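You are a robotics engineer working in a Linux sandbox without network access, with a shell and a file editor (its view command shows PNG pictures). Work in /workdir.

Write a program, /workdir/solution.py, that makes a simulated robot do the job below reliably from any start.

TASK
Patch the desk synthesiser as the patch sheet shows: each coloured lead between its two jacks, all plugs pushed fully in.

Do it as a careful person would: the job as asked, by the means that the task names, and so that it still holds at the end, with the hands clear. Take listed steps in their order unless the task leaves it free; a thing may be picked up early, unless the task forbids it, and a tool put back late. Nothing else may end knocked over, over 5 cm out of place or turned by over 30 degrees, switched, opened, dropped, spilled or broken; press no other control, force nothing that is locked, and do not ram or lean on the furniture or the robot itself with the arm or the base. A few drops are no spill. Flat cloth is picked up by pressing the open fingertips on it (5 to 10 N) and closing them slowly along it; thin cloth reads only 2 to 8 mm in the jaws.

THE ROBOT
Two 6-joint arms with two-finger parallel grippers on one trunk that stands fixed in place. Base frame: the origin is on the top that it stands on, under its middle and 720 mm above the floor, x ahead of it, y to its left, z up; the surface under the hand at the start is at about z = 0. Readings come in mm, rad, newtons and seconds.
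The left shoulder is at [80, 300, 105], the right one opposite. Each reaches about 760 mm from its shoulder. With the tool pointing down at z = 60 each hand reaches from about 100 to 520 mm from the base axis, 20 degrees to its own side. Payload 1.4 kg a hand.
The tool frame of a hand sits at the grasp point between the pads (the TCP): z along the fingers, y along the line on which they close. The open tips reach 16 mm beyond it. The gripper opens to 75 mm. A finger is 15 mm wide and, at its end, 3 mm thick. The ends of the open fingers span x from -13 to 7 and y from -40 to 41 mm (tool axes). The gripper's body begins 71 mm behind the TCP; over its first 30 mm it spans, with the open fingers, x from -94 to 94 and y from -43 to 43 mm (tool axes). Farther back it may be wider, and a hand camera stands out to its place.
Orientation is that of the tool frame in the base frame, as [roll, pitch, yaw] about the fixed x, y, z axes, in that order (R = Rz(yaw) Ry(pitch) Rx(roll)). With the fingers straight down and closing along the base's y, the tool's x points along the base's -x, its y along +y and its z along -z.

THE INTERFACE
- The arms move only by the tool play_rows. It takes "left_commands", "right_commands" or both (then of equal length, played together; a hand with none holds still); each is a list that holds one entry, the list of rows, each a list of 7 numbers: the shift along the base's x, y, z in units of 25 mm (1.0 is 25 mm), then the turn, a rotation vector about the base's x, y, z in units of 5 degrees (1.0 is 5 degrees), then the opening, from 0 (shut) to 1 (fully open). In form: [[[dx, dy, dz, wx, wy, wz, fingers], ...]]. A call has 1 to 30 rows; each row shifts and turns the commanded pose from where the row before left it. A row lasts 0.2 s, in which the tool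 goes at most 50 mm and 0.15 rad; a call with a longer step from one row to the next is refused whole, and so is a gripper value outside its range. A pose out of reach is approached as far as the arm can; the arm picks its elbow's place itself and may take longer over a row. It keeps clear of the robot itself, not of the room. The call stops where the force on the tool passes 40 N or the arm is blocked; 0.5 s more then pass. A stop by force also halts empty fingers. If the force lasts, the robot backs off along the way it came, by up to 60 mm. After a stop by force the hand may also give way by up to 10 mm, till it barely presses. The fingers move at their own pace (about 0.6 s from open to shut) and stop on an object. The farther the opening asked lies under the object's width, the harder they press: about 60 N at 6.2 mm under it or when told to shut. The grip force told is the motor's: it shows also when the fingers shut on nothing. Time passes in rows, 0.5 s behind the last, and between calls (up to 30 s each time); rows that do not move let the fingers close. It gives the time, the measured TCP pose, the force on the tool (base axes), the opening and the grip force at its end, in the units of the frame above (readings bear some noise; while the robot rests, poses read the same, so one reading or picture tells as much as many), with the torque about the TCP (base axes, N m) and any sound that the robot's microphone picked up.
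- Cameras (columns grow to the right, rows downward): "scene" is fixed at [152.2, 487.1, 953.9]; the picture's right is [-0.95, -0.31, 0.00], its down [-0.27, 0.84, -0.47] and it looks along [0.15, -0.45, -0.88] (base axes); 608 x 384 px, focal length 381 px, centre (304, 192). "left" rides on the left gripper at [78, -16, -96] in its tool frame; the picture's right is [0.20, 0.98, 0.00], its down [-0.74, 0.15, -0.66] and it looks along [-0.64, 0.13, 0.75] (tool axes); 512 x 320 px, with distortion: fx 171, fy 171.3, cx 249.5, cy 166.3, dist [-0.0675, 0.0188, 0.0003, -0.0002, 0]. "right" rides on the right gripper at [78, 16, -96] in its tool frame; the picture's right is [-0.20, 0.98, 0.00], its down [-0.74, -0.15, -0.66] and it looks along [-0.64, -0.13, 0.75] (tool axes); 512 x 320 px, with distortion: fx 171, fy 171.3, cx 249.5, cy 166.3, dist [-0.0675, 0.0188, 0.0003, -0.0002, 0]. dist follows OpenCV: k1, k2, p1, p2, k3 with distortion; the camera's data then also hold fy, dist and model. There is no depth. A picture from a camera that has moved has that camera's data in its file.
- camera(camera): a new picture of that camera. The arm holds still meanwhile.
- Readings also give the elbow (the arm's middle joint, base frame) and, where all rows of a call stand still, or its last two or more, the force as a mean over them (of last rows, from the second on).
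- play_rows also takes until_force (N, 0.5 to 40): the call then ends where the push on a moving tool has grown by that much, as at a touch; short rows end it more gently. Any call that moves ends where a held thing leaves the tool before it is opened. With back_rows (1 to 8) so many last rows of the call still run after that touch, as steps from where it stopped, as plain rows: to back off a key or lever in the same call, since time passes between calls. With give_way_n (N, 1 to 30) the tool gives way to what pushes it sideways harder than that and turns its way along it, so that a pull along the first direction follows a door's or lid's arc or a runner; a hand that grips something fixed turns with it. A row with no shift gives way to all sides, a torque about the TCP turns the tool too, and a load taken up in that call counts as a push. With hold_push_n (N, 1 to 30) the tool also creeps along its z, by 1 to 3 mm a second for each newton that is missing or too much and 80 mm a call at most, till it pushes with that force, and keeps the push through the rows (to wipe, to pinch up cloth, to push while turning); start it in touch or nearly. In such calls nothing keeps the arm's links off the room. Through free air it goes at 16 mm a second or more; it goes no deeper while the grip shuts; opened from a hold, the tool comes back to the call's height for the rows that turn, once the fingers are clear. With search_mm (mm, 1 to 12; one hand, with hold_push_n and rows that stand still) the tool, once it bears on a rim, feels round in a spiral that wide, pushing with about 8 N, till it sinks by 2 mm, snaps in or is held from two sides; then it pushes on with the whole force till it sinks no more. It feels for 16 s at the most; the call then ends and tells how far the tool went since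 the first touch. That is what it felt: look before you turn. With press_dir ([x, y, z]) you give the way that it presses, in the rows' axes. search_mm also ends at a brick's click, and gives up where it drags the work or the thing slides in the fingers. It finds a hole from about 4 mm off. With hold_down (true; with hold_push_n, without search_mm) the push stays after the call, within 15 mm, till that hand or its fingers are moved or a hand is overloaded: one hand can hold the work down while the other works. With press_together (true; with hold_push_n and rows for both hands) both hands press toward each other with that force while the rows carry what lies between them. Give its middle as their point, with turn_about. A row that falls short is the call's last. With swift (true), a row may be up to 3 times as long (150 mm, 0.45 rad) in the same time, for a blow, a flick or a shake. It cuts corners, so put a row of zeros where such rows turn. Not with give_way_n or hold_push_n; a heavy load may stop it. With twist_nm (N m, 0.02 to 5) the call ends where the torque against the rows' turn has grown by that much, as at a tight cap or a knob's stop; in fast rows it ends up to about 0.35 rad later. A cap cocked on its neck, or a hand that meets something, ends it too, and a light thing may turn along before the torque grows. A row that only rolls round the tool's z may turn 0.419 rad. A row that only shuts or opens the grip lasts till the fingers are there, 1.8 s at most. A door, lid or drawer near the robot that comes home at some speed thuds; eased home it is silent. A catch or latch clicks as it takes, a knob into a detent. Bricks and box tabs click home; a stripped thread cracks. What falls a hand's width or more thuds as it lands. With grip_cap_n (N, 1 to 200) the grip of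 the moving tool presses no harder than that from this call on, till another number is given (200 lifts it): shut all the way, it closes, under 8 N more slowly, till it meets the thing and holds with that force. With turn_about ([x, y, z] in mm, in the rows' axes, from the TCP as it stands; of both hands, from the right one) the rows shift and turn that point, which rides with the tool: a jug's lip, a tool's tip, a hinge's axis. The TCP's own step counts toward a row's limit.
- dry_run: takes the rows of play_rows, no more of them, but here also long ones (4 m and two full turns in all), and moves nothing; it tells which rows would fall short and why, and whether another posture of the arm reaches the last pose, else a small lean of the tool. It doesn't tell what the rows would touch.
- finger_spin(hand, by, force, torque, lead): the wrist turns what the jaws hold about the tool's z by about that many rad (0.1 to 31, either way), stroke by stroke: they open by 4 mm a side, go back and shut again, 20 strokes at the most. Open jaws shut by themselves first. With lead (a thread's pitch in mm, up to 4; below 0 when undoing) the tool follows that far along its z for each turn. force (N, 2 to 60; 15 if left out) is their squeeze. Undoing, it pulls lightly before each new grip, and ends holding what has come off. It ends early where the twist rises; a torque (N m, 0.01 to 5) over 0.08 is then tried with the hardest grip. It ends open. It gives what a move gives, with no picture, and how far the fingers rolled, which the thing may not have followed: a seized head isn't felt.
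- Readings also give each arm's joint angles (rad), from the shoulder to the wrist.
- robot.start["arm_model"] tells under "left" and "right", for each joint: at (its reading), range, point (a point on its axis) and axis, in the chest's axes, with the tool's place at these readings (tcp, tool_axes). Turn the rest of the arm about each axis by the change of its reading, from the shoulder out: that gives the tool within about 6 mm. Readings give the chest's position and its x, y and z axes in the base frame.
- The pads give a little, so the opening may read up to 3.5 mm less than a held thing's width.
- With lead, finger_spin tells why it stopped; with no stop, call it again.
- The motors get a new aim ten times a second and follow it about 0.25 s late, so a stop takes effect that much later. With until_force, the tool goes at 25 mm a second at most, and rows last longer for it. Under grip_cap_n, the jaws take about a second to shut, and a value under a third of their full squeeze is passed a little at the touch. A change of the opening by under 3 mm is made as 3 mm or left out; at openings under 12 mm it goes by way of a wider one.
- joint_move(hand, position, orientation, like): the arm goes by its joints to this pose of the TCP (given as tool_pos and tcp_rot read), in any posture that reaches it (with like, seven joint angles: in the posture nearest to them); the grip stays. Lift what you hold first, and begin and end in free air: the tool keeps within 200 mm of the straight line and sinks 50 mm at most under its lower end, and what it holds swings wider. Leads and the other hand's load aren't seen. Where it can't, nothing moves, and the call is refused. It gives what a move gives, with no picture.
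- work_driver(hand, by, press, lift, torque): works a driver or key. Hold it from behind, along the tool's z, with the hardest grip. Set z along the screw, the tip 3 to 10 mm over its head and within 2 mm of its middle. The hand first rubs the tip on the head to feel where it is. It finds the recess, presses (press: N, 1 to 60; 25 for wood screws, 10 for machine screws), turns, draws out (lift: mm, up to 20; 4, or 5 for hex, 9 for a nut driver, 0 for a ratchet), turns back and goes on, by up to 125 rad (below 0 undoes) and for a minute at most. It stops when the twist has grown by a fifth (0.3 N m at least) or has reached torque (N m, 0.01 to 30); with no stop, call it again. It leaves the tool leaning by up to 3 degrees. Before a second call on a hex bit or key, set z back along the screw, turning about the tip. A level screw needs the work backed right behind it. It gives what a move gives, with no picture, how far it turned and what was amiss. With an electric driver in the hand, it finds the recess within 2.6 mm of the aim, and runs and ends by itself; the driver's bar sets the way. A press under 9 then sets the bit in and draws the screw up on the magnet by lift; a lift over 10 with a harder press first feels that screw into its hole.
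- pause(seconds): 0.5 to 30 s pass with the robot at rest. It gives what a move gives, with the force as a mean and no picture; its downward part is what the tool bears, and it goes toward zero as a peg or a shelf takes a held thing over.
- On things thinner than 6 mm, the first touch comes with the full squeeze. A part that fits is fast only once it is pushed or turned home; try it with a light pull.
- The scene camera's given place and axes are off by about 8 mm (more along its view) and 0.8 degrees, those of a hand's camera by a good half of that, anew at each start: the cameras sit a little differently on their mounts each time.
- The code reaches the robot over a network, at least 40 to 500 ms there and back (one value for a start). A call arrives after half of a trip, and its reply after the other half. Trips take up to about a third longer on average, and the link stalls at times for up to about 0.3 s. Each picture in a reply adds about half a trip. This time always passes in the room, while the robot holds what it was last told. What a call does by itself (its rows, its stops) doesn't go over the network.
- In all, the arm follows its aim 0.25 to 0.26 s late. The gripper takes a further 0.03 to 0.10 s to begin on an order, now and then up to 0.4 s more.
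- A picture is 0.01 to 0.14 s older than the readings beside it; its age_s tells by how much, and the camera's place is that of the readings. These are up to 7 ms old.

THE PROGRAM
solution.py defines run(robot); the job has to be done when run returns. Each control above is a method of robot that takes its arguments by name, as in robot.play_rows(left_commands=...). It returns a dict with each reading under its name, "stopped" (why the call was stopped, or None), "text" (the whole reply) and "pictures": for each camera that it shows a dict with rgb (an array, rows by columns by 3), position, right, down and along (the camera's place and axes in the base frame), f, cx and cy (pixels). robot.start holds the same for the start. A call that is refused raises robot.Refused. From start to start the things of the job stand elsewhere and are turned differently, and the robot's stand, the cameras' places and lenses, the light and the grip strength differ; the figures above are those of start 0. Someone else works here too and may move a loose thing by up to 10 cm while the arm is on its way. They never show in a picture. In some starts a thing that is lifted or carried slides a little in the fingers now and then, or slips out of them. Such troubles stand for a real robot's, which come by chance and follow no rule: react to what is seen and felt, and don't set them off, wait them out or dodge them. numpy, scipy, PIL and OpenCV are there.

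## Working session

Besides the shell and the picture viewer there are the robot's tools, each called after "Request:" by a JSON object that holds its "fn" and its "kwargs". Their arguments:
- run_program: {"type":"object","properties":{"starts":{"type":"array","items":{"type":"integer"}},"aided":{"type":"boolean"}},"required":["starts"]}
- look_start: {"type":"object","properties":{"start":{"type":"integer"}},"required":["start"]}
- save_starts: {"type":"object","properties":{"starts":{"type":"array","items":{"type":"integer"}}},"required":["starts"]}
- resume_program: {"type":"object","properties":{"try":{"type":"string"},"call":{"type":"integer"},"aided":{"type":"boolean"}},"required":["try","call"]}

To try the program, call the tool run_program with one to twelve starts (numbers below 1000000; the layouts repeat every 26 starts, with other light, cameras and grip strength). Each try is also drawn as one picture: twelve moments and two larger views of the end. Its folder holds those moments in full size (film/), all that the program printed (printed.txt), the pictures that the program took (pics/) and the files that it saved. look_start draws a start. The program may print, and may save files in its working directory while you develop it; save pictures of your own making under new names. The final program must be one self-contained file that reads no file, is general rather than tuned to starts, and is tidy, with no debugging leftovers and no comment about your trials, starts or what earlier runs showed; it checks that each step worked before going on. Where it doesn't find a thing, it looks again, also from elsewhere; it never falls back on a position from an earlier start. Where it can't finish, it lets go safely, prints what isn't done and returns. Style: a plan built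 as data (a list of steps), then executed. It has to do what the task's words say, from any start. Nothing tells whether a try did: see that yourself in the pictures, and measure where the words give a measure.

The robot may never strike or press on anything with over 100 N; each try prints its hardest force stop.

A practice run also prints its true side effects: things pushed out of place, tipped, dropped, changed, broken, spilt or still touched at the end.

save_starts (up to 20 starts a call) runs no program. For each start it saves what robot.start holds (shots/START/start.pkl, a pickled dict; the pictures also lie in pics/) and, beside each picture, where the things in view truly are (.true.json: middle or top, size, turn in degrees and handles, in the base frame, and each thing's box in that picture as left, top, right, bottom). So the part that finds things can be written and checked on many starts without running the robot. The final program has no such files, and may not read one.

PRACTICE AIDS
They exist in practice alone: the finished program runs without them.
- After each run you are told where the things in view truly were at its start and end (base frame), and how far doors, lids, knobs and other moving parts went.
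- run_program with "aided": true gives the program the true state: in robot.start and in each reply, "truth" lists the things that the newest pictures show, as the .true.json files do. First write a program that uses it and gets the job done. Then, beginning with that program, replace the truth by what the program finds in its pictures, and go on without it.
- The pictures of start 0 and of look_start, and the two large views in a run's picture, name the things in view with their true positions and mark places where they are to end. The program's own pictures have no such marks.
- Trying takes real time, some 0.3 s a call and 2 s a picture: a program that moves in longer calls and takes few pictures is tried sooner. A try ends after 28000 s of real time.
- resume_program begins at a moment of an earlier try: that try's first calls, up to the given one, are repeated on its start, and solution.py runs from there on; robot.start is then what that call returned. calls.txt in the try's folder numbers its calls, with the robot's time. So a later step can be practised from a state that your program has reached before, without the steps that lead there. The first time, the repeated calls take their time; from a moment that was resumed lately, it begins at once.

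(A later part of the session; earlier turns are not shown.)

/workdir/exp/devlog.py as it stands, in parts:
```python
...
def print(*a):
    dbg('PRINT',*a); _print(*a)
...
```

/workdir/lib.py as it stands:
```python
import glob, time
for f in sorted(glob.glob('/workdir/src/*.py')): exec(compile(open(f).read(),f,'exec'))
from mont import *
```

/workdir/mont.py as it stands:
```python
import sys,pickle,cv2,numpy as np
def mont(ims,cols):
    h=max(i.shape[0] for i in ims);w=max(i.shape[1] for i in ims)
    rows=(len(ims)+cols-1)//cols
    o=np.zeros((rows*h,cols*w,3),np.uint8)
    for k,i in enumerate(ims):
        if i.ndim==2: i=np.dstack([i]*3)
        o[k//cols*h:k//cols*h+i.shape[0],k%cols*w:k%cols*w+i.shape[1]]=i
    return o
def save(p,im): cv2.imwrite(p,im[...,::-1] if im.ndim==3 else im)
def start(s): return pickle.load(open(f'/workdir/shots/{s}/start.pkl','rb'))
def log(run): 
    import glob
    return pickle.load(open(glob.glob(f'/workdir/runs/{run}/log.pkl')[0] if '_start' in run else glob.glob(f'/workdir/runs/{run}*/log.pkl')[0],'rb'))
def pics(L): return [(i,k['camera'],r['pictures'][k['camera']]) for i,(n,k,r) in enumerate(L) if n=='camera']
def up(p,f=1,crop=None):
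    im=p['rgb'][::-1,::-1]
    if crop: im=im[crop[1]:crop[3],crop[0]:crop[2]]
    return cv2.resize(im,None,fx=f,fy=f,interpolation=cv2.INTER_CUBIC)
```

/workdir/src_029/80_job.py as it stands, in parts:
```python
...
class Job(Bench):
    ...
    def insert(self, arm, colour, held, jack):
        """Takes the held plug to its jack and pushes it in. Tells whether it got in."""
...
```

```bash
cd /workdir; for c in "025_start128 9" "028_start128 0" "028_start128 3" "028_start58 0" "021_start51 3" "022_start31 0" "024_start99 7" "025_start123 7" "027_start7 9" "020_start8 0" "020_start8 9"; do set -- $c; echo "== $1 jack $2"; grep -B5 -m1 "seating $2 " runs/$1/dbg.txt | cut -c1-140; grep "seating $2 " runs/$1/dbg.txt | tail -n +2 | cut -c1-100;  done
```

```text
== 025_start128 jack 9
[463] aimed -3 [0. 0.] [-2.53  0.1   0.19]
[464] aimed 0.5 [0. 0.] [-0.25  0.1  -0.1 ]
[465] press [15 16] [14.79 -1.61  1.77] [-9.8 -2.  -0.9] snap
[466] press [16.79 13.  ] [14.47 -1.64  1.26] [-10.5  -1.4   2.7] 
[467] press [11.77  0.  ] [11.64  0.5   0.64] [0.9 0.9 0.6] 
[470] seating 9 [1.92 0.22] 0.96
[484] seating 9 [2.89 0.1 ] 0.96
[486] seating 9 [2.26 0.04] 0.96
== 028_start128 jack 0
[231] aimed 0.5 [0. 0.] [-1.    0.52  0.79]
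[232] aimed 1.5 [0. 0.] [ 2.3  -0.02 -0.35]
[233] press [15 16] [21.56 -0.06  2.53] [-5.8  0.7 -1.7] snap
[234] press [23.56 13.  ] [21.42 -0.38  2.36] [-10.5   0.3   3.1] 
[235] press [18.72  0.  ] [19.08  0.15  1.5 ] [ 1.3  0.4 -0.1] 
[238] seating 0 [ 0.98 -0.36] 0.94
[375] seating 0 [ 1.94 -0.66] 0.94
== 028_start128 jack 3
[128] aimed 0.5 [0. 0.] [-0.76 -0.23 -0.68]
[129] aimed 1.5 [0. 0.] [ 0.75 -0.35  0.37]
[130] press [15 16] [14.24 -1.33  1.65] [-10.7   0.7  -1.4] snap
[131] press [16.24 13.  ] [14.13 -1.27  1.53] [-10.    0.    2.7] 
[132] press [11.43  0.  ] [12.93  0.31  1.21] [-1.  -0.3  0.2] 
[135] seating 3 [1.29 0.15] 0.93
[377] seating 3 [1.4  0.05] 0.9
== 028_start58 jack 0
[224] aimed 0.5 [0. 0.] [1.72 0.18 1.46]
[225] aimed 1.5 [0. 0.] [ 1.78 -0.05  0.94]
[226] press [15 16] [20.32  1.43  1.34] [-4.2  0.5 -2.1] snap
[227] press [22.32 13.  ] [20.33  1.78  0.83] [-9.2 -1.5  2.4] 
[228] press [17.63  0.  ] [17.54  0.04 -0.39] [ 0.7 -0.8  0.5] 
[231] seating 0 [ 1.54 -0.55] 0.96
[309] seating 0 [ 1.89 -0.27] 0.96
== 021_start51 jack 3
[120] aimed 1.5 [0. 0.] [-8.99 -0.3  -4.12]
[121] PRINT blue lead into OSCILLATOR RAMP: the left arm was stopped: stopped in row 18 (left hand): the arm was blocked; the commanded pose
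[121] STEP blue lead into OSCILLATOR RAMP
[124] PRINT blue lead into OSCILLATOR RAMP: the left arm fell short of [329.  47. 105.]
[124] STEP blue lead into OSCILLATOR RAMP
[126] seating 3 [ 7.93 -0.22] -0.53
[128] seating 3 [40.29 -2.91] 0.36
[130] seating 3 [ 6.28 -3.19] -0.43
[154] seating 3 [ 0.33 -0.28] 0.92
[526] seating 3 [ 1.45 -0.18] 0.89
== 022_start31 jack 0
[238] aimed -3 [0. 0.] [-4.33  0.73 -1.07]
[239] aimed 0.5 [0. 0.] [ 0.61 -0.3   0.54]
[240] press [15 16] [20.3   2.58  1.38] [-5.1  0.4 -3.6] snap
[241] press [22.3 13. ] [19.82  2.65  0.59] [-11.3   1.6   2.2] 
[242] press [17.12  0.  ] [17.35  1.14 -0.2 ] [ 1.5 -0.9  0.8] 
[245] seating 0 [ 1.43 -0.42] 0.96
[328] seating 0 [ 1.19 -0.67] 0.96
== 024_start99 jack 7
[185] aimed -3 [0. 0.] [-2.17  0.78  0.85]
[186] aimed 0.5 [0. 0.] [ 0.02 -0.91 -0.15]
[187] press [15 16] [16.59 -0.78  1.32] [-7.2  0.7 -0.5] snap
[188] press [18.59 13.  ] [16.42 -0.93  0.88] [-10.7  -0.2   2.7] 
[189] press [13.72  0.  ] [14.01 -0.29 -0.04] [-0.7 -0.8  0.1] 
[192] seating 7 [ 1.   -0.11] 0.96
[349] seating 7 [ 1.29 -0.17] 0.96
[392] seating 7 [ 1.38 -0.15] 0.96
[519] seating 7 [ 1.39 -0.15] 0.96
== 025_start123 jack 7
[233] aimed -3 [0. 0.] [-4.68 -0.23 -0.83]
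[234] aimed 0.5 [0. 0.] [ 1.06  1.14 -0.  ]
[235] press [15 16] [17.21 -1.29  1.49] [-7.4  2.4  0.4] snap
[236] press [19.21 13.  ] [17.33 -1.44  0.92] [-9.7  1.5  1.6] 
[237] press [14.63  0.  ] [14.88 -0.64  0.27] [-0.3  1.5  0.3] 
[240] seating 7 [ 0.49 -0.19] 0.96
[389] seating 7 [ 1.25 -0.51] 0.91
== 027_start7 jack 9
[368] aimed -3 [0. 0.] [-2.97 -0.76 -0.81]
[369] aimed 0.5 [0. 0.] [0.23 0.01 0.11]
[370] press [15 16] [17.01 -0.86  0.66] [-8.8  0.4  0.5] snap
[371] press [19.01 13.  ] [16.89 -1.12  0.39] [-11.3   0.7   1.9] 
[372] press [14.19  0.  ] [14.28 -0.37 -0.02] [0.2 2.7 0.8] 
[375] seating 9 [ 1.7  -0.07] 0.96
[389] seating 9 [ 2.1  -0.05] 0.96
== 020_start8 jack 0
[379] aimed -3 [0. 0.] [-1.74  0.27  1.44]
[380] aimed 0.5 [0. 0.] [0.27 1.02 0.37]
[381] press [15 16] [22.16  3.08  1.68] [-6.1  0.  -0.5] snap
[382] press [24.16 13.  ] [22.33  3.88  0.95] [-12.4  -3.2   2.1] 
[383] press [19.63  0.  ] [18.72  0.31  0.25] [ 0.9 -2.5  0.7] 
[386] seating 0 [ 1.09 -0.16] 0.96
[412] seating 0 [ 0.98 -0.31] 0.96
[532] seating 0 [ 0.99 -0.19] 0.95
== 020_start8 jack 9
[356] aimed -3 [0. 0.] [-3.13  1.08 -0.29]
[357] aimed 0.5 [0. 0.] [-1.38 -1.11 -0.3 ]
[358] press [15 16] [13.03 -3.23  1.52] [-11.   -3.2   3. ] snap
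[359] press [15.03 13.  ] [12.8  -3.27  1.4 ] [-10.1  -1.9   3.4] 
[360] press [10.1  0. ] [10.51 -1.36  0.53] [1.3 0.4 1. ] 
[363] seating 9 [1.92 0.26] 0.96
[421] seating 9 [1.98 0.08] 0.96
[541] seating 9 [ 1.86 -0.03] 0.93
```

```bash
cd /workdir; cat src/60_arm.py; cat src/75_insertion.py
```

```text
# ---------------------------------------------------------------- moving an arm

class Trouble(Exception):
    """A step did not work."""


# What the readings may be off by (mm, rad).
ERROR_SPREAD = np.r_[0.012, 0.015, 0.015, 0.05, 0.05, 0.05,  # each joint's zero
                     [0.004] * 3, [0.01] * 3,                # its sag per N m
                     4, 4, 7, [0.008] * 3,                   # the camera's place on the hand
                     10, 4, 3, 0.008, 0.015, 0.001,          # the arm's foot
                     3, 2, 3]                                # the hand's place on the wrist

Sighting = namedtuple("Sighting", "view joints camera")


class Arm:
    """One arm with its hand and camera. Poses are true poses, as far as the calibration knows them."""

    def __init__(self, robot, side):
        start = robot.start
        self.robot, self.side = robot, side
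        self.outward = 1 if side == "left" else -1
        self.chain = Chain(start["arm_model"][side], pose(np.array(start["chest axes"]).T, start["chest position"]))
        self.errors = np.zeros(len(ERROR_SPREAD))
        self.tips, self.fits = [], []
        self.take(start)
        self.aim, self.slack = self.reading, np.eye(4)
        self.fingers = min(self.opening, FULL_OPENING)
        self.told_mount = inverse(self.reading) @ View(start["pictures"][side]).told

    def take(self, reply):
        side = self.side
        self.reading = pose(Rotation.from_euler("xyz", reply[f"{side}_tcp_rot"]).as_matrix(), reply[f"{side}_tool_pos"])
        self.joints = self.joints_at(self.reading, np.array(reply[f"{side}_joint angles"])[self.chain.used])
        self.opening, self.clock = reply[f"{side}_opening"], reply["clock"]
        self.force = np.array(reply[f"{side}_wrist_force"], float)

    def joints_at(self, reading, guess):
        joints = self.chain.solve(reading, guess)
        return guess if joints is None else joints

    def joint_errors(self, joints):
        return self.errors[:6] + self.errors[6:12] * self.chain.weight(joints)

    def true_pose(self, joints):
        return self.foot @ self.chain.forward(joints + self.joint_errors(joints)) @ pose(None, self.errors[24:])

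    @property
    def foot(self):
        return pose(None, self.chain.points[0]) @ nudge(self.errors[18:24]) @ pose(None, -self.chain.points[0])

    @property
    def mount(self):
        return self.told_mount @ nudge(self.errors[12:18])

    @property
    def holds_plug(self):
        return 9 < self.opening < 13

    @property
    def tool(self):
        return self.true_pose(self.joints)

    def joints_for(self, goal):
        """The joint readings at which the tool truly has the given pose, or None."""
        guess = self.chain.rest.copy()
        bearing = heading_of(carry(goal, (0, 0, -130)) - self.chain.points[0])
        guess[0], guess[5] = math.radians(-bearing), math.radians(wrap(bearing + 90 - heading_of(goal[:3, 1])))
        joints = self.chain.solve(inverse(self.foot) @ goal @ pose(None, -self.errors[24:]), guess)
        return None if joints is None else joints - self.joint_errors(joints - self.joint_errors(joints))

    def foot_distances(self, point):
        """How far (mm) a point is from the upright axis of this arm's foot, and from that of its twin."""
        x, y, _ = self.chain.points[0]
        return np.hypot(point[0] - x, point[1] - np.array([y, -y]))

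    def reaches(self, *goals):
        """Whether the poses leave room in the joints, and between the hand and the arms' feet or the trunk."""
        for goal in goals:
            camera, tcp = carry(goal, [self.told_mount[:3, 3], (0, 0, 0)])
            at_foot = any(point[2] < self.chain.points[0][2] + above and np.any(self.foot_distances(point) < gaps)
                          for point, above, gaps in ((camera, 135, (104, 66)), (tcp, 40, (122, 122))))
            if at_foot or math.hypot(*camera[:2]) < 110 or self.chain.room(self.joints_for(goal)) < 0.1:
                return False
        return True

    def reading_for(self, goal):
        joints = self.joints_for(goal)
        if self.chain.room(joints) < 0:
            raise Trouble(f"the {self.side} hand can't reach {np.round(goal[:3, 3])}")
        return self.chain.forward(joints)

    def play(self, aims):
        """Leads the commanded pose through the given ones, a row each. Gives the sounds heard."""
        heard = ""
        for first in range(0, len(aims), 30):
            path = [self.aim] + aims[first:first + 30]
            rows = [[*((aim[:3, 3] - last[:3, 3]) / 25).tolist(), *(np.degrees(turn_between(last, aim)) / 5).tolist(),
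                     float(self.fingers / FULL_OPENING)] for last, aim in zip(path, path[1:])]
            try:
                reply = self.robot.play_rows(**{f"{self.side}_commands": [rows]})
            except self.robot.Refused as refusal:
                raise Trouble(f"a move of the {self.side} arm was refused: {refusal}") from refusal
            self.take(reply)
            stop = reply["stopped"] or next((key for key in reply if "out of reach" in key), None)
            if stop:
                self.take(self.robot.pause(seconds=1.0))
                self.aim = self.reading
                raise Trouble(f"the {self.side} arm was stopped: {stop}")
            self.aim = path[-1]
            heard += str(reply.get("heard") or "")
        return heard

    def lead_through(self, aims, step):
        """Plays straight stretches from aim to aim, at the given length (mm) a row."""
        path = [self.aim]
        for aim in aims:
            last = path[-1]
            shift, turn = aim[:3, 3] - last[:3, 3], turn_between(last, aim)
            count = max(1, math.ceil(np.linalg.norm(shift) / step), math.ceil(np.linalg.norm(turn) / 0.12))
            path += [pose(cv2.Rodrigues(turn * part)[0] @ last[:3, :3], last[:3, 3] + shift * part)
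                     for part in np.arange(1, count + 1) / count]
        return self.play(path[1:] + path[-1:] * 2)

    def travel(self, *goals, step=35):
        """Goes through free air by way of the given poses. Wide turns go the way round that the joints allow."""
        aims, joints = [self.aim], self.joints
        for goal in goals:
            aim, joints, before = self.reading_for(goal), self.joints_for(goal), joints
            if np.linalg.norm(turn_between(aims[-1], aim)) > 1.2:
                aims.append(pose(self.chain.forward((before + joints) / 2)[:3, :3], (aims[-1] + aim)[:3, 3] / 2))
            aims.append(aim)
        self.lead_through(aims[1:], step)
        if apart(self.aim, self.reading) > 22:
            self.relax()
            raise Trouble(f"the {self.side} arm fell short of {np.round(goals[-1][:3, 3])}")

    def relax(self):
        """Takes the command back to where the hand is, so that it presses on nothing."""
        if apart(self.aim, self.reading) > 15:
            self.lead_through([self.reading], 10)
        if apart(self.aim, self.reading) > 15:
            self.aim = self.reading

    def shift(self, goal, step=8):
        """Moves the command by what the tool lacks to the goal."""
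        self.lead_through([self.reading_for(goal) @ inverse(self.reading) @ self.aim], step)

    def pressing(self, goal, force, at):
        """The command, beyond the goal, at which the soft joints rest at the goal and put a force through a point."""
        joints = self.joints_for(goal)
        if joints is None:
            raise Trouble(f"the {self.side} hand can't press there")
        return self.chain.forward(joints + self.chain.torques(joints, force, at) / JOINT_STIFFNESS) @ self.slack

    def note_slack(self):
        """Remembers how far the hand rests from its command, so that pressing starts without a jump."""
        self.slack = inverse(self.reading) @ self.aim
        return self.slack

    def grip(self, opening):
        self.fingers = opening
        self.play([self.aim] * 2)

    def look(self):
        view = View(self.robot.camera(camera=self.side)["pictures"][self.side])
        return Sighting(view, self.joints, self.tool @ self.mount)


def calibrate(arms, panel):
    """Fits the arms' errors to their views of the panel and of their fingertips.

    Gives the panel's pose and the largest misfit of a view (in units of its expected scatter).
    """
    scatter = np.diag(np.repeat([0.7, 0.004], 3) ** 2)
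    views = [(arm, joints, inverse(fit.camera),
              np.linalg.inv(np.linalg.cholesky(np.linalg.inv(fit.information + np.eye(6) * 1e-4) + scatter)))
             for arm in arms for joints, fit in arm.fits]
    spread = np.r_[100, 100, 0.3, np.tile(ERROR_SPREAD, len(arms))]

    def placed(values):
        return panel @ nudge([values[0], values[1], 0, 0, 0, values[2]])

    def misfit(scaled):
        values = scaled * spread
        for arm, errors in zip(arms, np.split(values[3:], len(arms))):
            arm.errors = errors
        to_panel = inverse(placed(values))
        parts = [whiten @ twist_of(seen @ to_panel @ arm.true_pose(joints) @ arm.mount)
                 for arm, joints, seen, whiten in views]
        for arm in arms:
            for view, point, pixel in arm.tips:
                off = (view.project(carry(inverse(arm.mount), point)) - pixel) / 0.4
                parts.append(off / (1 + off @ off / 9) ** 0.4)
        return np.concatenate(parts + [scaled])

    best = least_squares(misfit, np.r_[0, 0, 0, np.concatenate([arm.errors for arm in arms])] / spread,
                         method="lm", ftol=1e-3).x
    worst = np.linalg.norm(misfit(best)[:6 * len(views)].reshape(-1, 6), axis=1).max(initial=0)
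    return placed(best * spread), worst
# ---------------------------------------------------------------- a held plug at its jack

PIN_LENGTH, STAND_OFF = 14.0, 12.0
LIGHT_PUSH, LAST_PUSH = 9.0, 13.0
FLEX = 0.3  # mm per N by which the hand gives way unread


def jack_place(jack, depth, roll=0, aside=(0, 0)):
    """The place, in the panel frame, of a plug whose tip is so deep in a jack."""
    return nudge([*(jack_point(jack) + (depth - PLUG_TIP, *aside)), math.radians(roll), 0, 0])


def likeliest_hole(misses):
    """Where to aim next (mm to the left and up), given where the tip was aimed and came to rest in each miss."""
    steps = np.arange(-7, 7.1, 0.5)
    spots = np.stack(np.meshgrid(steps, steps, indexing="ij"), -1)
    odds = (1 + np.sum((spots / (1.4, 2.2)) ** 2, -1)) ** -2
    for miss in misses:
        for spot, doubt in zip(miss, (0.4, 0.08)):
            odds *= doubt + (1 - doubt) * ramp(np.linalg.norm(spots - spot, axis=-1), 1.2, 2.4)
    return spots[np.unravel_index(blur(odds, 2.4).argmax(), odds.shape)]


class Insertion:
    """Aims and pushes a held plug. Depths are those of the pin's tip, counted from the panel's face."""

    def __init__(self, arm, held, jack, roll, panel):
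        self.arm, self.held, self.jack, self.roll, self.panel = arm, held, jack, roll, panel
        self.aside = np.zeros(2)
        self.force, self.free_slack = 0, np.eye(4)
        self.misses = []

    def tip(self, panel=None):
        to_panel = inverse(self.panel if panel is None else panel)
        return carry(to_panel @ self.arm.tool @ self.held, (PLUG_TIP, 0, 0)) - jack_point(self.jack)

    def goal(self, depth):
        return self.panel @ jack_place(self.jack, depth, self.roll, self.aside) @ inverse(self.held)

    def clear_of(self, tool):
        """The hand's pose with the open fingers drawn off the plug."""
        return moved(tool, (self.panel @ jack_place(self.jack, 0, self.roll))[:3, :3] @ (-6, 0, 25))

    def press(self, *stages, downward=0.0):
        """Goes through stages of depth (mm) and push (N), a share of it downward. Tells whether a snap was heard."""
        mouth, way = carry(self.panel, jack_point(self.jack)), self.panel[:3, :3] @ (1, 0, -downward)
        self.force = stages[-1][1]
        heard = self.arm.lead_through([self.arm.pressing(self.goal(depth), force * way, mouth) for depth, force in stages], 10)
        dbg('press',np.array(max(stages,key=lambda s:abs(s[1]))),self.tip(),self.arm.force,heard)
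        return "snap" in heard

    def steer(self, aside):
        """Steers the pin to the panel in short steps. Tells whether it got there without being stopped early."""
        self.aside, self.force = aside, 0
        for depth in (-9, -6, -3, 0.5, 1.5, 1.5):
            tip = self.tip()
            if depth < 1 or tip[0] < -0.5 or math.dist(tip[1:], aside) > 1.2:
                self.arm.shift(self.goal(depth))
                dbg('aimed',depth,aside,self.tip())
                if depth == -6:
                    self.free_slack = self.arm.note_slack()
                if depth > 1 and self.tip()[0] < -1.2:
                    return False
        return True

    def poke(self):
        """Pushes the pin on from the panel's face. Tells whether it snapped home."""
        self.arm.note_slack()
        return self.press((4, 2), (9, 11), *[(15, 16)] * 3, (12, LIGHT_PUSH))

    def push(self, force):
        depth = self.tip()[0]
        return self.press(*[(depth + 2, force)] * 3, (depth, LIGHT_PUSH), downward=0.2)

    def push_home(self, *forces, snapped=False):
        """Pushes harder and harder until the plug snaps or the synthesiser gives way; after a snap, on to the stop."""
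        for force in forces:
            if not snapped and self.tip()[0] < PIN_LENGTH + FLEX * LIGHT_PUSH + 6:
                snapped = self.push(force)
        if snapped:
            self.push(LAST_PUSH)
        return snapped

    def pull_out(self):
        """Pulls harder and harder until the plug is out. Tells whether it came."""
        for force in (8, 12, 16):
            depth = self.tip()[0]
            self.press(*[(depth - 4, -force)] * 2, (depth - 4, -4))
            if self.tip()[0] < 3:
                self.press((-STAND_OFF, 0))
                return True
        return False

    def ease(self, *depths):
        """Takes the force off without moving the plug, then draws back to the given depths."""
        self.press((self.tip()[0] - FLEX * self.force, 0), *((depth, 0) for depth in depths))

    def back_off(self, panel):
        """After a miss. The tip on the panel tells where along the line of sight the plug sits in the fingers."""
        sight = self.held[:3, 3] - self.arm.mount[:3, 3]
        inward = (inverse(panel) @ self.arm.tool)[0, :3]
        tip = self.tip(panel)
        self.held = moved(self.held, -(tip[0] + 0.5) * sight / (inward @ sight))
        self.misses.append(np.array([self.aside, tip[1:]]) + (self.tip(panel) - tip)[1:])
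        self.arm.slack = self.free_slack
        self.ease(-11)
```

```bash
cd /workdir; cat > exp/seatseq.py <<'P'
import sys,re; sys.path.insert(0,'/workdir')
from lib import *
np.set_printoptions(linewidth=200,suppress=True,precision=1)
COL={0:'red',2:'red',1:'yellow',8:'yellow',3:'blue',5:'blue',7:'green',10:'green',9:'orange',11:'orange'}
for run,j,i0 in (('025_start128',9,464),('028_start58',0,225),('027_start7',9,369),('022_start31',0,239),('020_start8',9,357)):
    L=log(run); print(run,j)
    for i in range(i0,i0+8):
        n,k,r=L[i]; T=r.get('truth') or []
        print(' ',i,n,list(r.get('pictures',{})),[(t['name'][:3],t['centre'],t['yaw'],t.get('tilt')) for t in T if t['name'] in('desk synthesiser',COL[j]+' plug') and t['centre'][2]>24])
P
python3 exp/seatseq.py; python3 - <<'P'
import pickle
L=pickle.load(open('/workdir/runs/025_start128/log.pkl','rb'))
print(L[465][2]['text']); print([t for t in L[470][2]['truth'] if 'synth' in t['name']])
P
```

```text
025_start128 9
  464 play_rows [] [('ora', [337.0, -60.0, 30.0], 94.0, 90), ('ora', [354.0, -123.0, 30.0], -86.0, 90), ('des', [423.0, 57.0, 36.0], -86.0, 0)]
  465 play_rows [] [('ora', [349.0, -59.0, 30.0], 94.0, 90), ('ora', [354.0, -123.0, 30.0], -87.0, 90), ('des', [423.0, 57.0, 36.0], -86.0, 0)]
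  466 play_rows [] [('ora', [349.0, -59.0, 30.0], 93.0, 90), ('ora', [354.0, -123.0, 30.0], -87.0, 90), ('des', [423.0, 57.0, 36.0], -86.0, 0)]
  467 play_rows [] [('ora', [349.0, -59.0, 30.0], 93.0, 90), ('ora', [354.0, -123.0, 30.0], -87.0, 90), ('des', [423.0, 57.0, 36.0], -86.0, 0)]
  468 play_rows [] [('ora', [349.0, -59.0, 30.0], 93.0, 90), ('ora', [354.0, -123.0, 30.0], -87.0, 90), ('des', [423.0, 57.0, 36.0], -86.0, 0)]
  469 play_rows [] [('ora', [349.0, -59.0, 30.0], 93.0, 90), ('ora', [354.0, -123.0, 30.0], -87.0, 90), ('des', [423.0, 57.0, 36.0], -86.0, 0)]
  470 camera ['right'] [('ora', [349.0, -59.0, 30.0], 93.0, 90), ('ora', [354.0, -123.0, 30.0], -87.0, 90), ('des', [423.0, 57.0, 36.0], -86.0, 0)]
  471 play_rows [] [('ora', [349.0, -59.0, 30.0], 93.0, 90), ('ora', [354.0, -123.0, 30.0], -87.0, 90), ('des', [423.0, 57.0, 36.0], -86.0, 0)]
028_start58 0
  225 play_rows [] [('red', [300.0, 259.0, 31.0], -83.0, 91), ('des', [410.0, 94.0, 36.0], -84.0, 0)]
  226 play_rows [] [('red', [316.0, 262.0, 30.0], -84.0, 91), ('des', [412.0, 94.0, 36.0], -85.0, 0)]
  227 play_rows [] [('red', [315.0, 262.0, 30.0], -85.0, 90), ('des', [412.0, 94.0, 36.0], -85.0, 0)]
  228 play_rows [] [('red', [315.0, 262.0, 30.0], -84.0, 90), ('des', [412.0, 94.0, 36.0], -85.0, 0)]
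  229 play_rows [] [('red', [315.0, 262.0, 30.0], -84.0, 90), ('des', [412.0, 94.0, 36.0], -85.0, 0)]
  230 play_rows [] [('red', [315.0, 262.0, 30.0], -84.0, 90), ('des', [412.0, 94.0, 36.0], -85.0, 0)]
  231 camera ['left'] [('red', [315.0, 262.0, 30.0], -84.0, 90), ('des', [412.0, 94.0, 36.0], -85.0, 0)]
  232 play_rows [] [('red', [315.0, 262.0, 30.0], -84.0, 90)]
027_start7 9
  369 play_rows [] [('ora', [286.0, -75.0, 30.0], -86.0, 90), ('ora', [267.0, -12.0, 30.0], -87.0, 90), ('des', [353.0, 106.0, 36.0], -86.0, 0)]
  370 play_rows [] [('ora', [287.0, -75.0, 30.0], -86.0, 90), ('ora', [281.0, -11.0, 30.0], -86.0, 90), ('des', [354.0, 106.0, 36.0], -86.0, 0)]
  371 play_rows [] [('ora', [287.0, -75.0, 30.0], -86.0, 90), ('ora', [281.0, -11.0, 30.0], -86.0, 90), ('des', [354.0, 106.0, 36.0], -86.0, 0)]
  372 play_rows [] [('ora', [287.0, -75.0, 30.0], -86.0, 90), ('ora', [281.0, -11.0, 30.0], -86.0, 90), ('des', [354.0, 106.0, 36.0], -86.0, 0)]
  373 play_rows [] [('ora', [287.0, -75.0, 30.0], -86.0, 90), ('ora', [281.0, -11.0, 30.0], -86.0, 90), ('des', [354.0, 106.0, 36.0], -86.0, 0)]
  374 play_rows [] [('ora', [287.0, -75.0, 30.0], -86.0, 90), ('ora', [281.0, -11.0, 30.0], -86.0, 90), ('des', [354.0, 106.0, 36.0], -86.0, 0)]
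  375 camera ['right'] [('ora', [287.0, -75.0, 30.0], -86.0, 90), ('ora', [281.0, -11.0, 30.0], -86.0, 90), ('des', [354.0, 106.0, 36.0], -86.0, 0)]
  376 play_rows [] [('ora', [287.0, -75.0, 30.0], -86.0, 90), ('ora', [281.0, -11.0, 30.0], -86.0, 90), ('des', [354.0, 106.0, 36.0], -86.0, 0)]
022_start31 0
  239 play_rows [] [('red', [340.0, 174.0, 31.0], -95.0, 91), ('des', [416.0, -9.0, 36.0], -96.0, 0)]
  240 play_rows [] [('red', [358.0, 175.0, 30.0], -96.0, 91), ('des', [418.0, -9.0, 36.0], -96.0, 0)]
  241 play_rows [] [('red', [357.0, 175.0, 30.0], -96.0, 90), ('des', [418.0, -9.0, 36.0], -96.0, 0)]
  242 play_rows [] [('red', [357.0, 175.0, 30.0], -96.0, 90), ('des', [418.0, -9.0, 36.0], -96.0, 0)]
  243 play_rows [] [('red', [357.0, 175.0, 30.0], -96.0, 90), ('des', [418.0, -9.0, 36.0], -96.0, 0)]
  244 play_rows [] [('red', [357.0, 175.0, 30.0], -96.0, 90), ('des', [418.0, -9.0, 36.0], -96.0, 0)]
  245 camera ['left'] [('red', [357.0, 175.0, 30.0], -96.0, 90), ('des', [418.0, -9.0, 36.0], -96.0, 0)]
  246 play_rows [] [('red', [357.0, 175.0, 30.0], -96.0, 90)]
020_start8 9
  357 play_rows [] [('ora', [427.0, -226.0, 30.0], -75.0, 90), ('ora', [397.0, -167.0, 30.0], -75.0, 89), ('des', [456.0, -35.0, 36.0], -75.0, 0)]
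  358 play_rows [] [('ora', [427.0, -226.0, 30.0], -75.0, 90), ('ora', [409.0, -165.0, 30.0], -75.0, 90), ('des', [457.0, -35.0, 36.0], -75.0, 0)]
  359 play_rows [] [('ora', [427.0, -226.0, 30.0], -75.0, 90), ('ora', [409.0, -165.0, 30.0], -75.0, 90), ('des', [457.0, -35.0, 36.0], -75.0, 0)]
  360 play_rows [] [('ora', [427.0, -226.0, 30.0], -75.0, 90), ('ora', [409.0, -165.0, 30.0], -75.0, 90), ('des', [457.0, -35.0, 36.0], -75.0, 0)]
  361 play_rows [] [('ora', [427.0, -226.0, 30.0], -75.0, 90), ('ora', [409.0, -165.0, 30.0], -75.0, 90), ('des', [457.0, -35.0, 36.0], -75.0, 0)]
  362 play_rows [] [('ora', [427.0, -226.0, 30.0], -75.0, 90), ('ora', [409.0, -165.0, 30.0], -75.0, 90), ('des', [457.0, -35.0, 36.0], -75.0, 0)]
  363 camera ['right'] [('ora', [427.0, -226.0, 30.0], -75.0, 90), ('ora', [409.0, -165.0, 30.0], -75.0, 90), ('des', [457.0, -35.0, 36.0], -75.0, 0)]
  364 play_rows [] [('ora', [427.0, -226.0, 30.0], -75.0, 90), ('ora', [409.0, -165.0, 30.0], -75.0, 90), ('des', [457.0, -35.0, 36.0], -75.0, 0)]
clock: 1134.8
left_tool_pos: [180.0, 536.7, 292.4]
left_tcp_rot: [3.135, 0.522, -1.871]
left_wrist_force: [0.6, -0.6, -0.2]
left_mean force: [0.07, -0.24, 0.06]
left_moment: [0.01, -0.04, -0.02]
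left_opening: 24.4
left_grip_force: 0.0
left_joint angles: [-1.063, -0.124, 0.0, 1.267, 1.487, 1.681, 0.182]
left_elbow: [54.1, 289.2, 367.0]
right_tool_pos: [345.9, -52.6, 47.4]
right_tcp_rot: [3.089, 0.538, 3.1]
right_wrist_force: [-9.8, -2.0, -0.9]
right_mean force: [-9.57, -2.25, -1.4]
right_moment: [0.0, -0.16, -0.01]
right_opening: 10.7
right_grip_force: 51.9
right_joint angles: [0.791, 0.192, 0.0, 1.958, 0.569, 1.92, 0.742]
right_elbow: [109.9, -250.2, 363.9]
right joints allow a turn about the tool's z of: [1.222, -2.967]
chest position: [0.1, -0.1, 104.9]
chest axes: [[1.0, 0.0, 0.0], [0.0, 1.0, 0.0], [0.0, 0.0, 1.0]]
heard: snap
[{'name': 'desk synthesiser', 'centre': [423.0, 57.0, 36.0], 'size': [424.0, 135.0, 71.0], 'yaw': -86.0, 'tilt': 0, 'foot_top_z': [0.0, 71.0]}]
```

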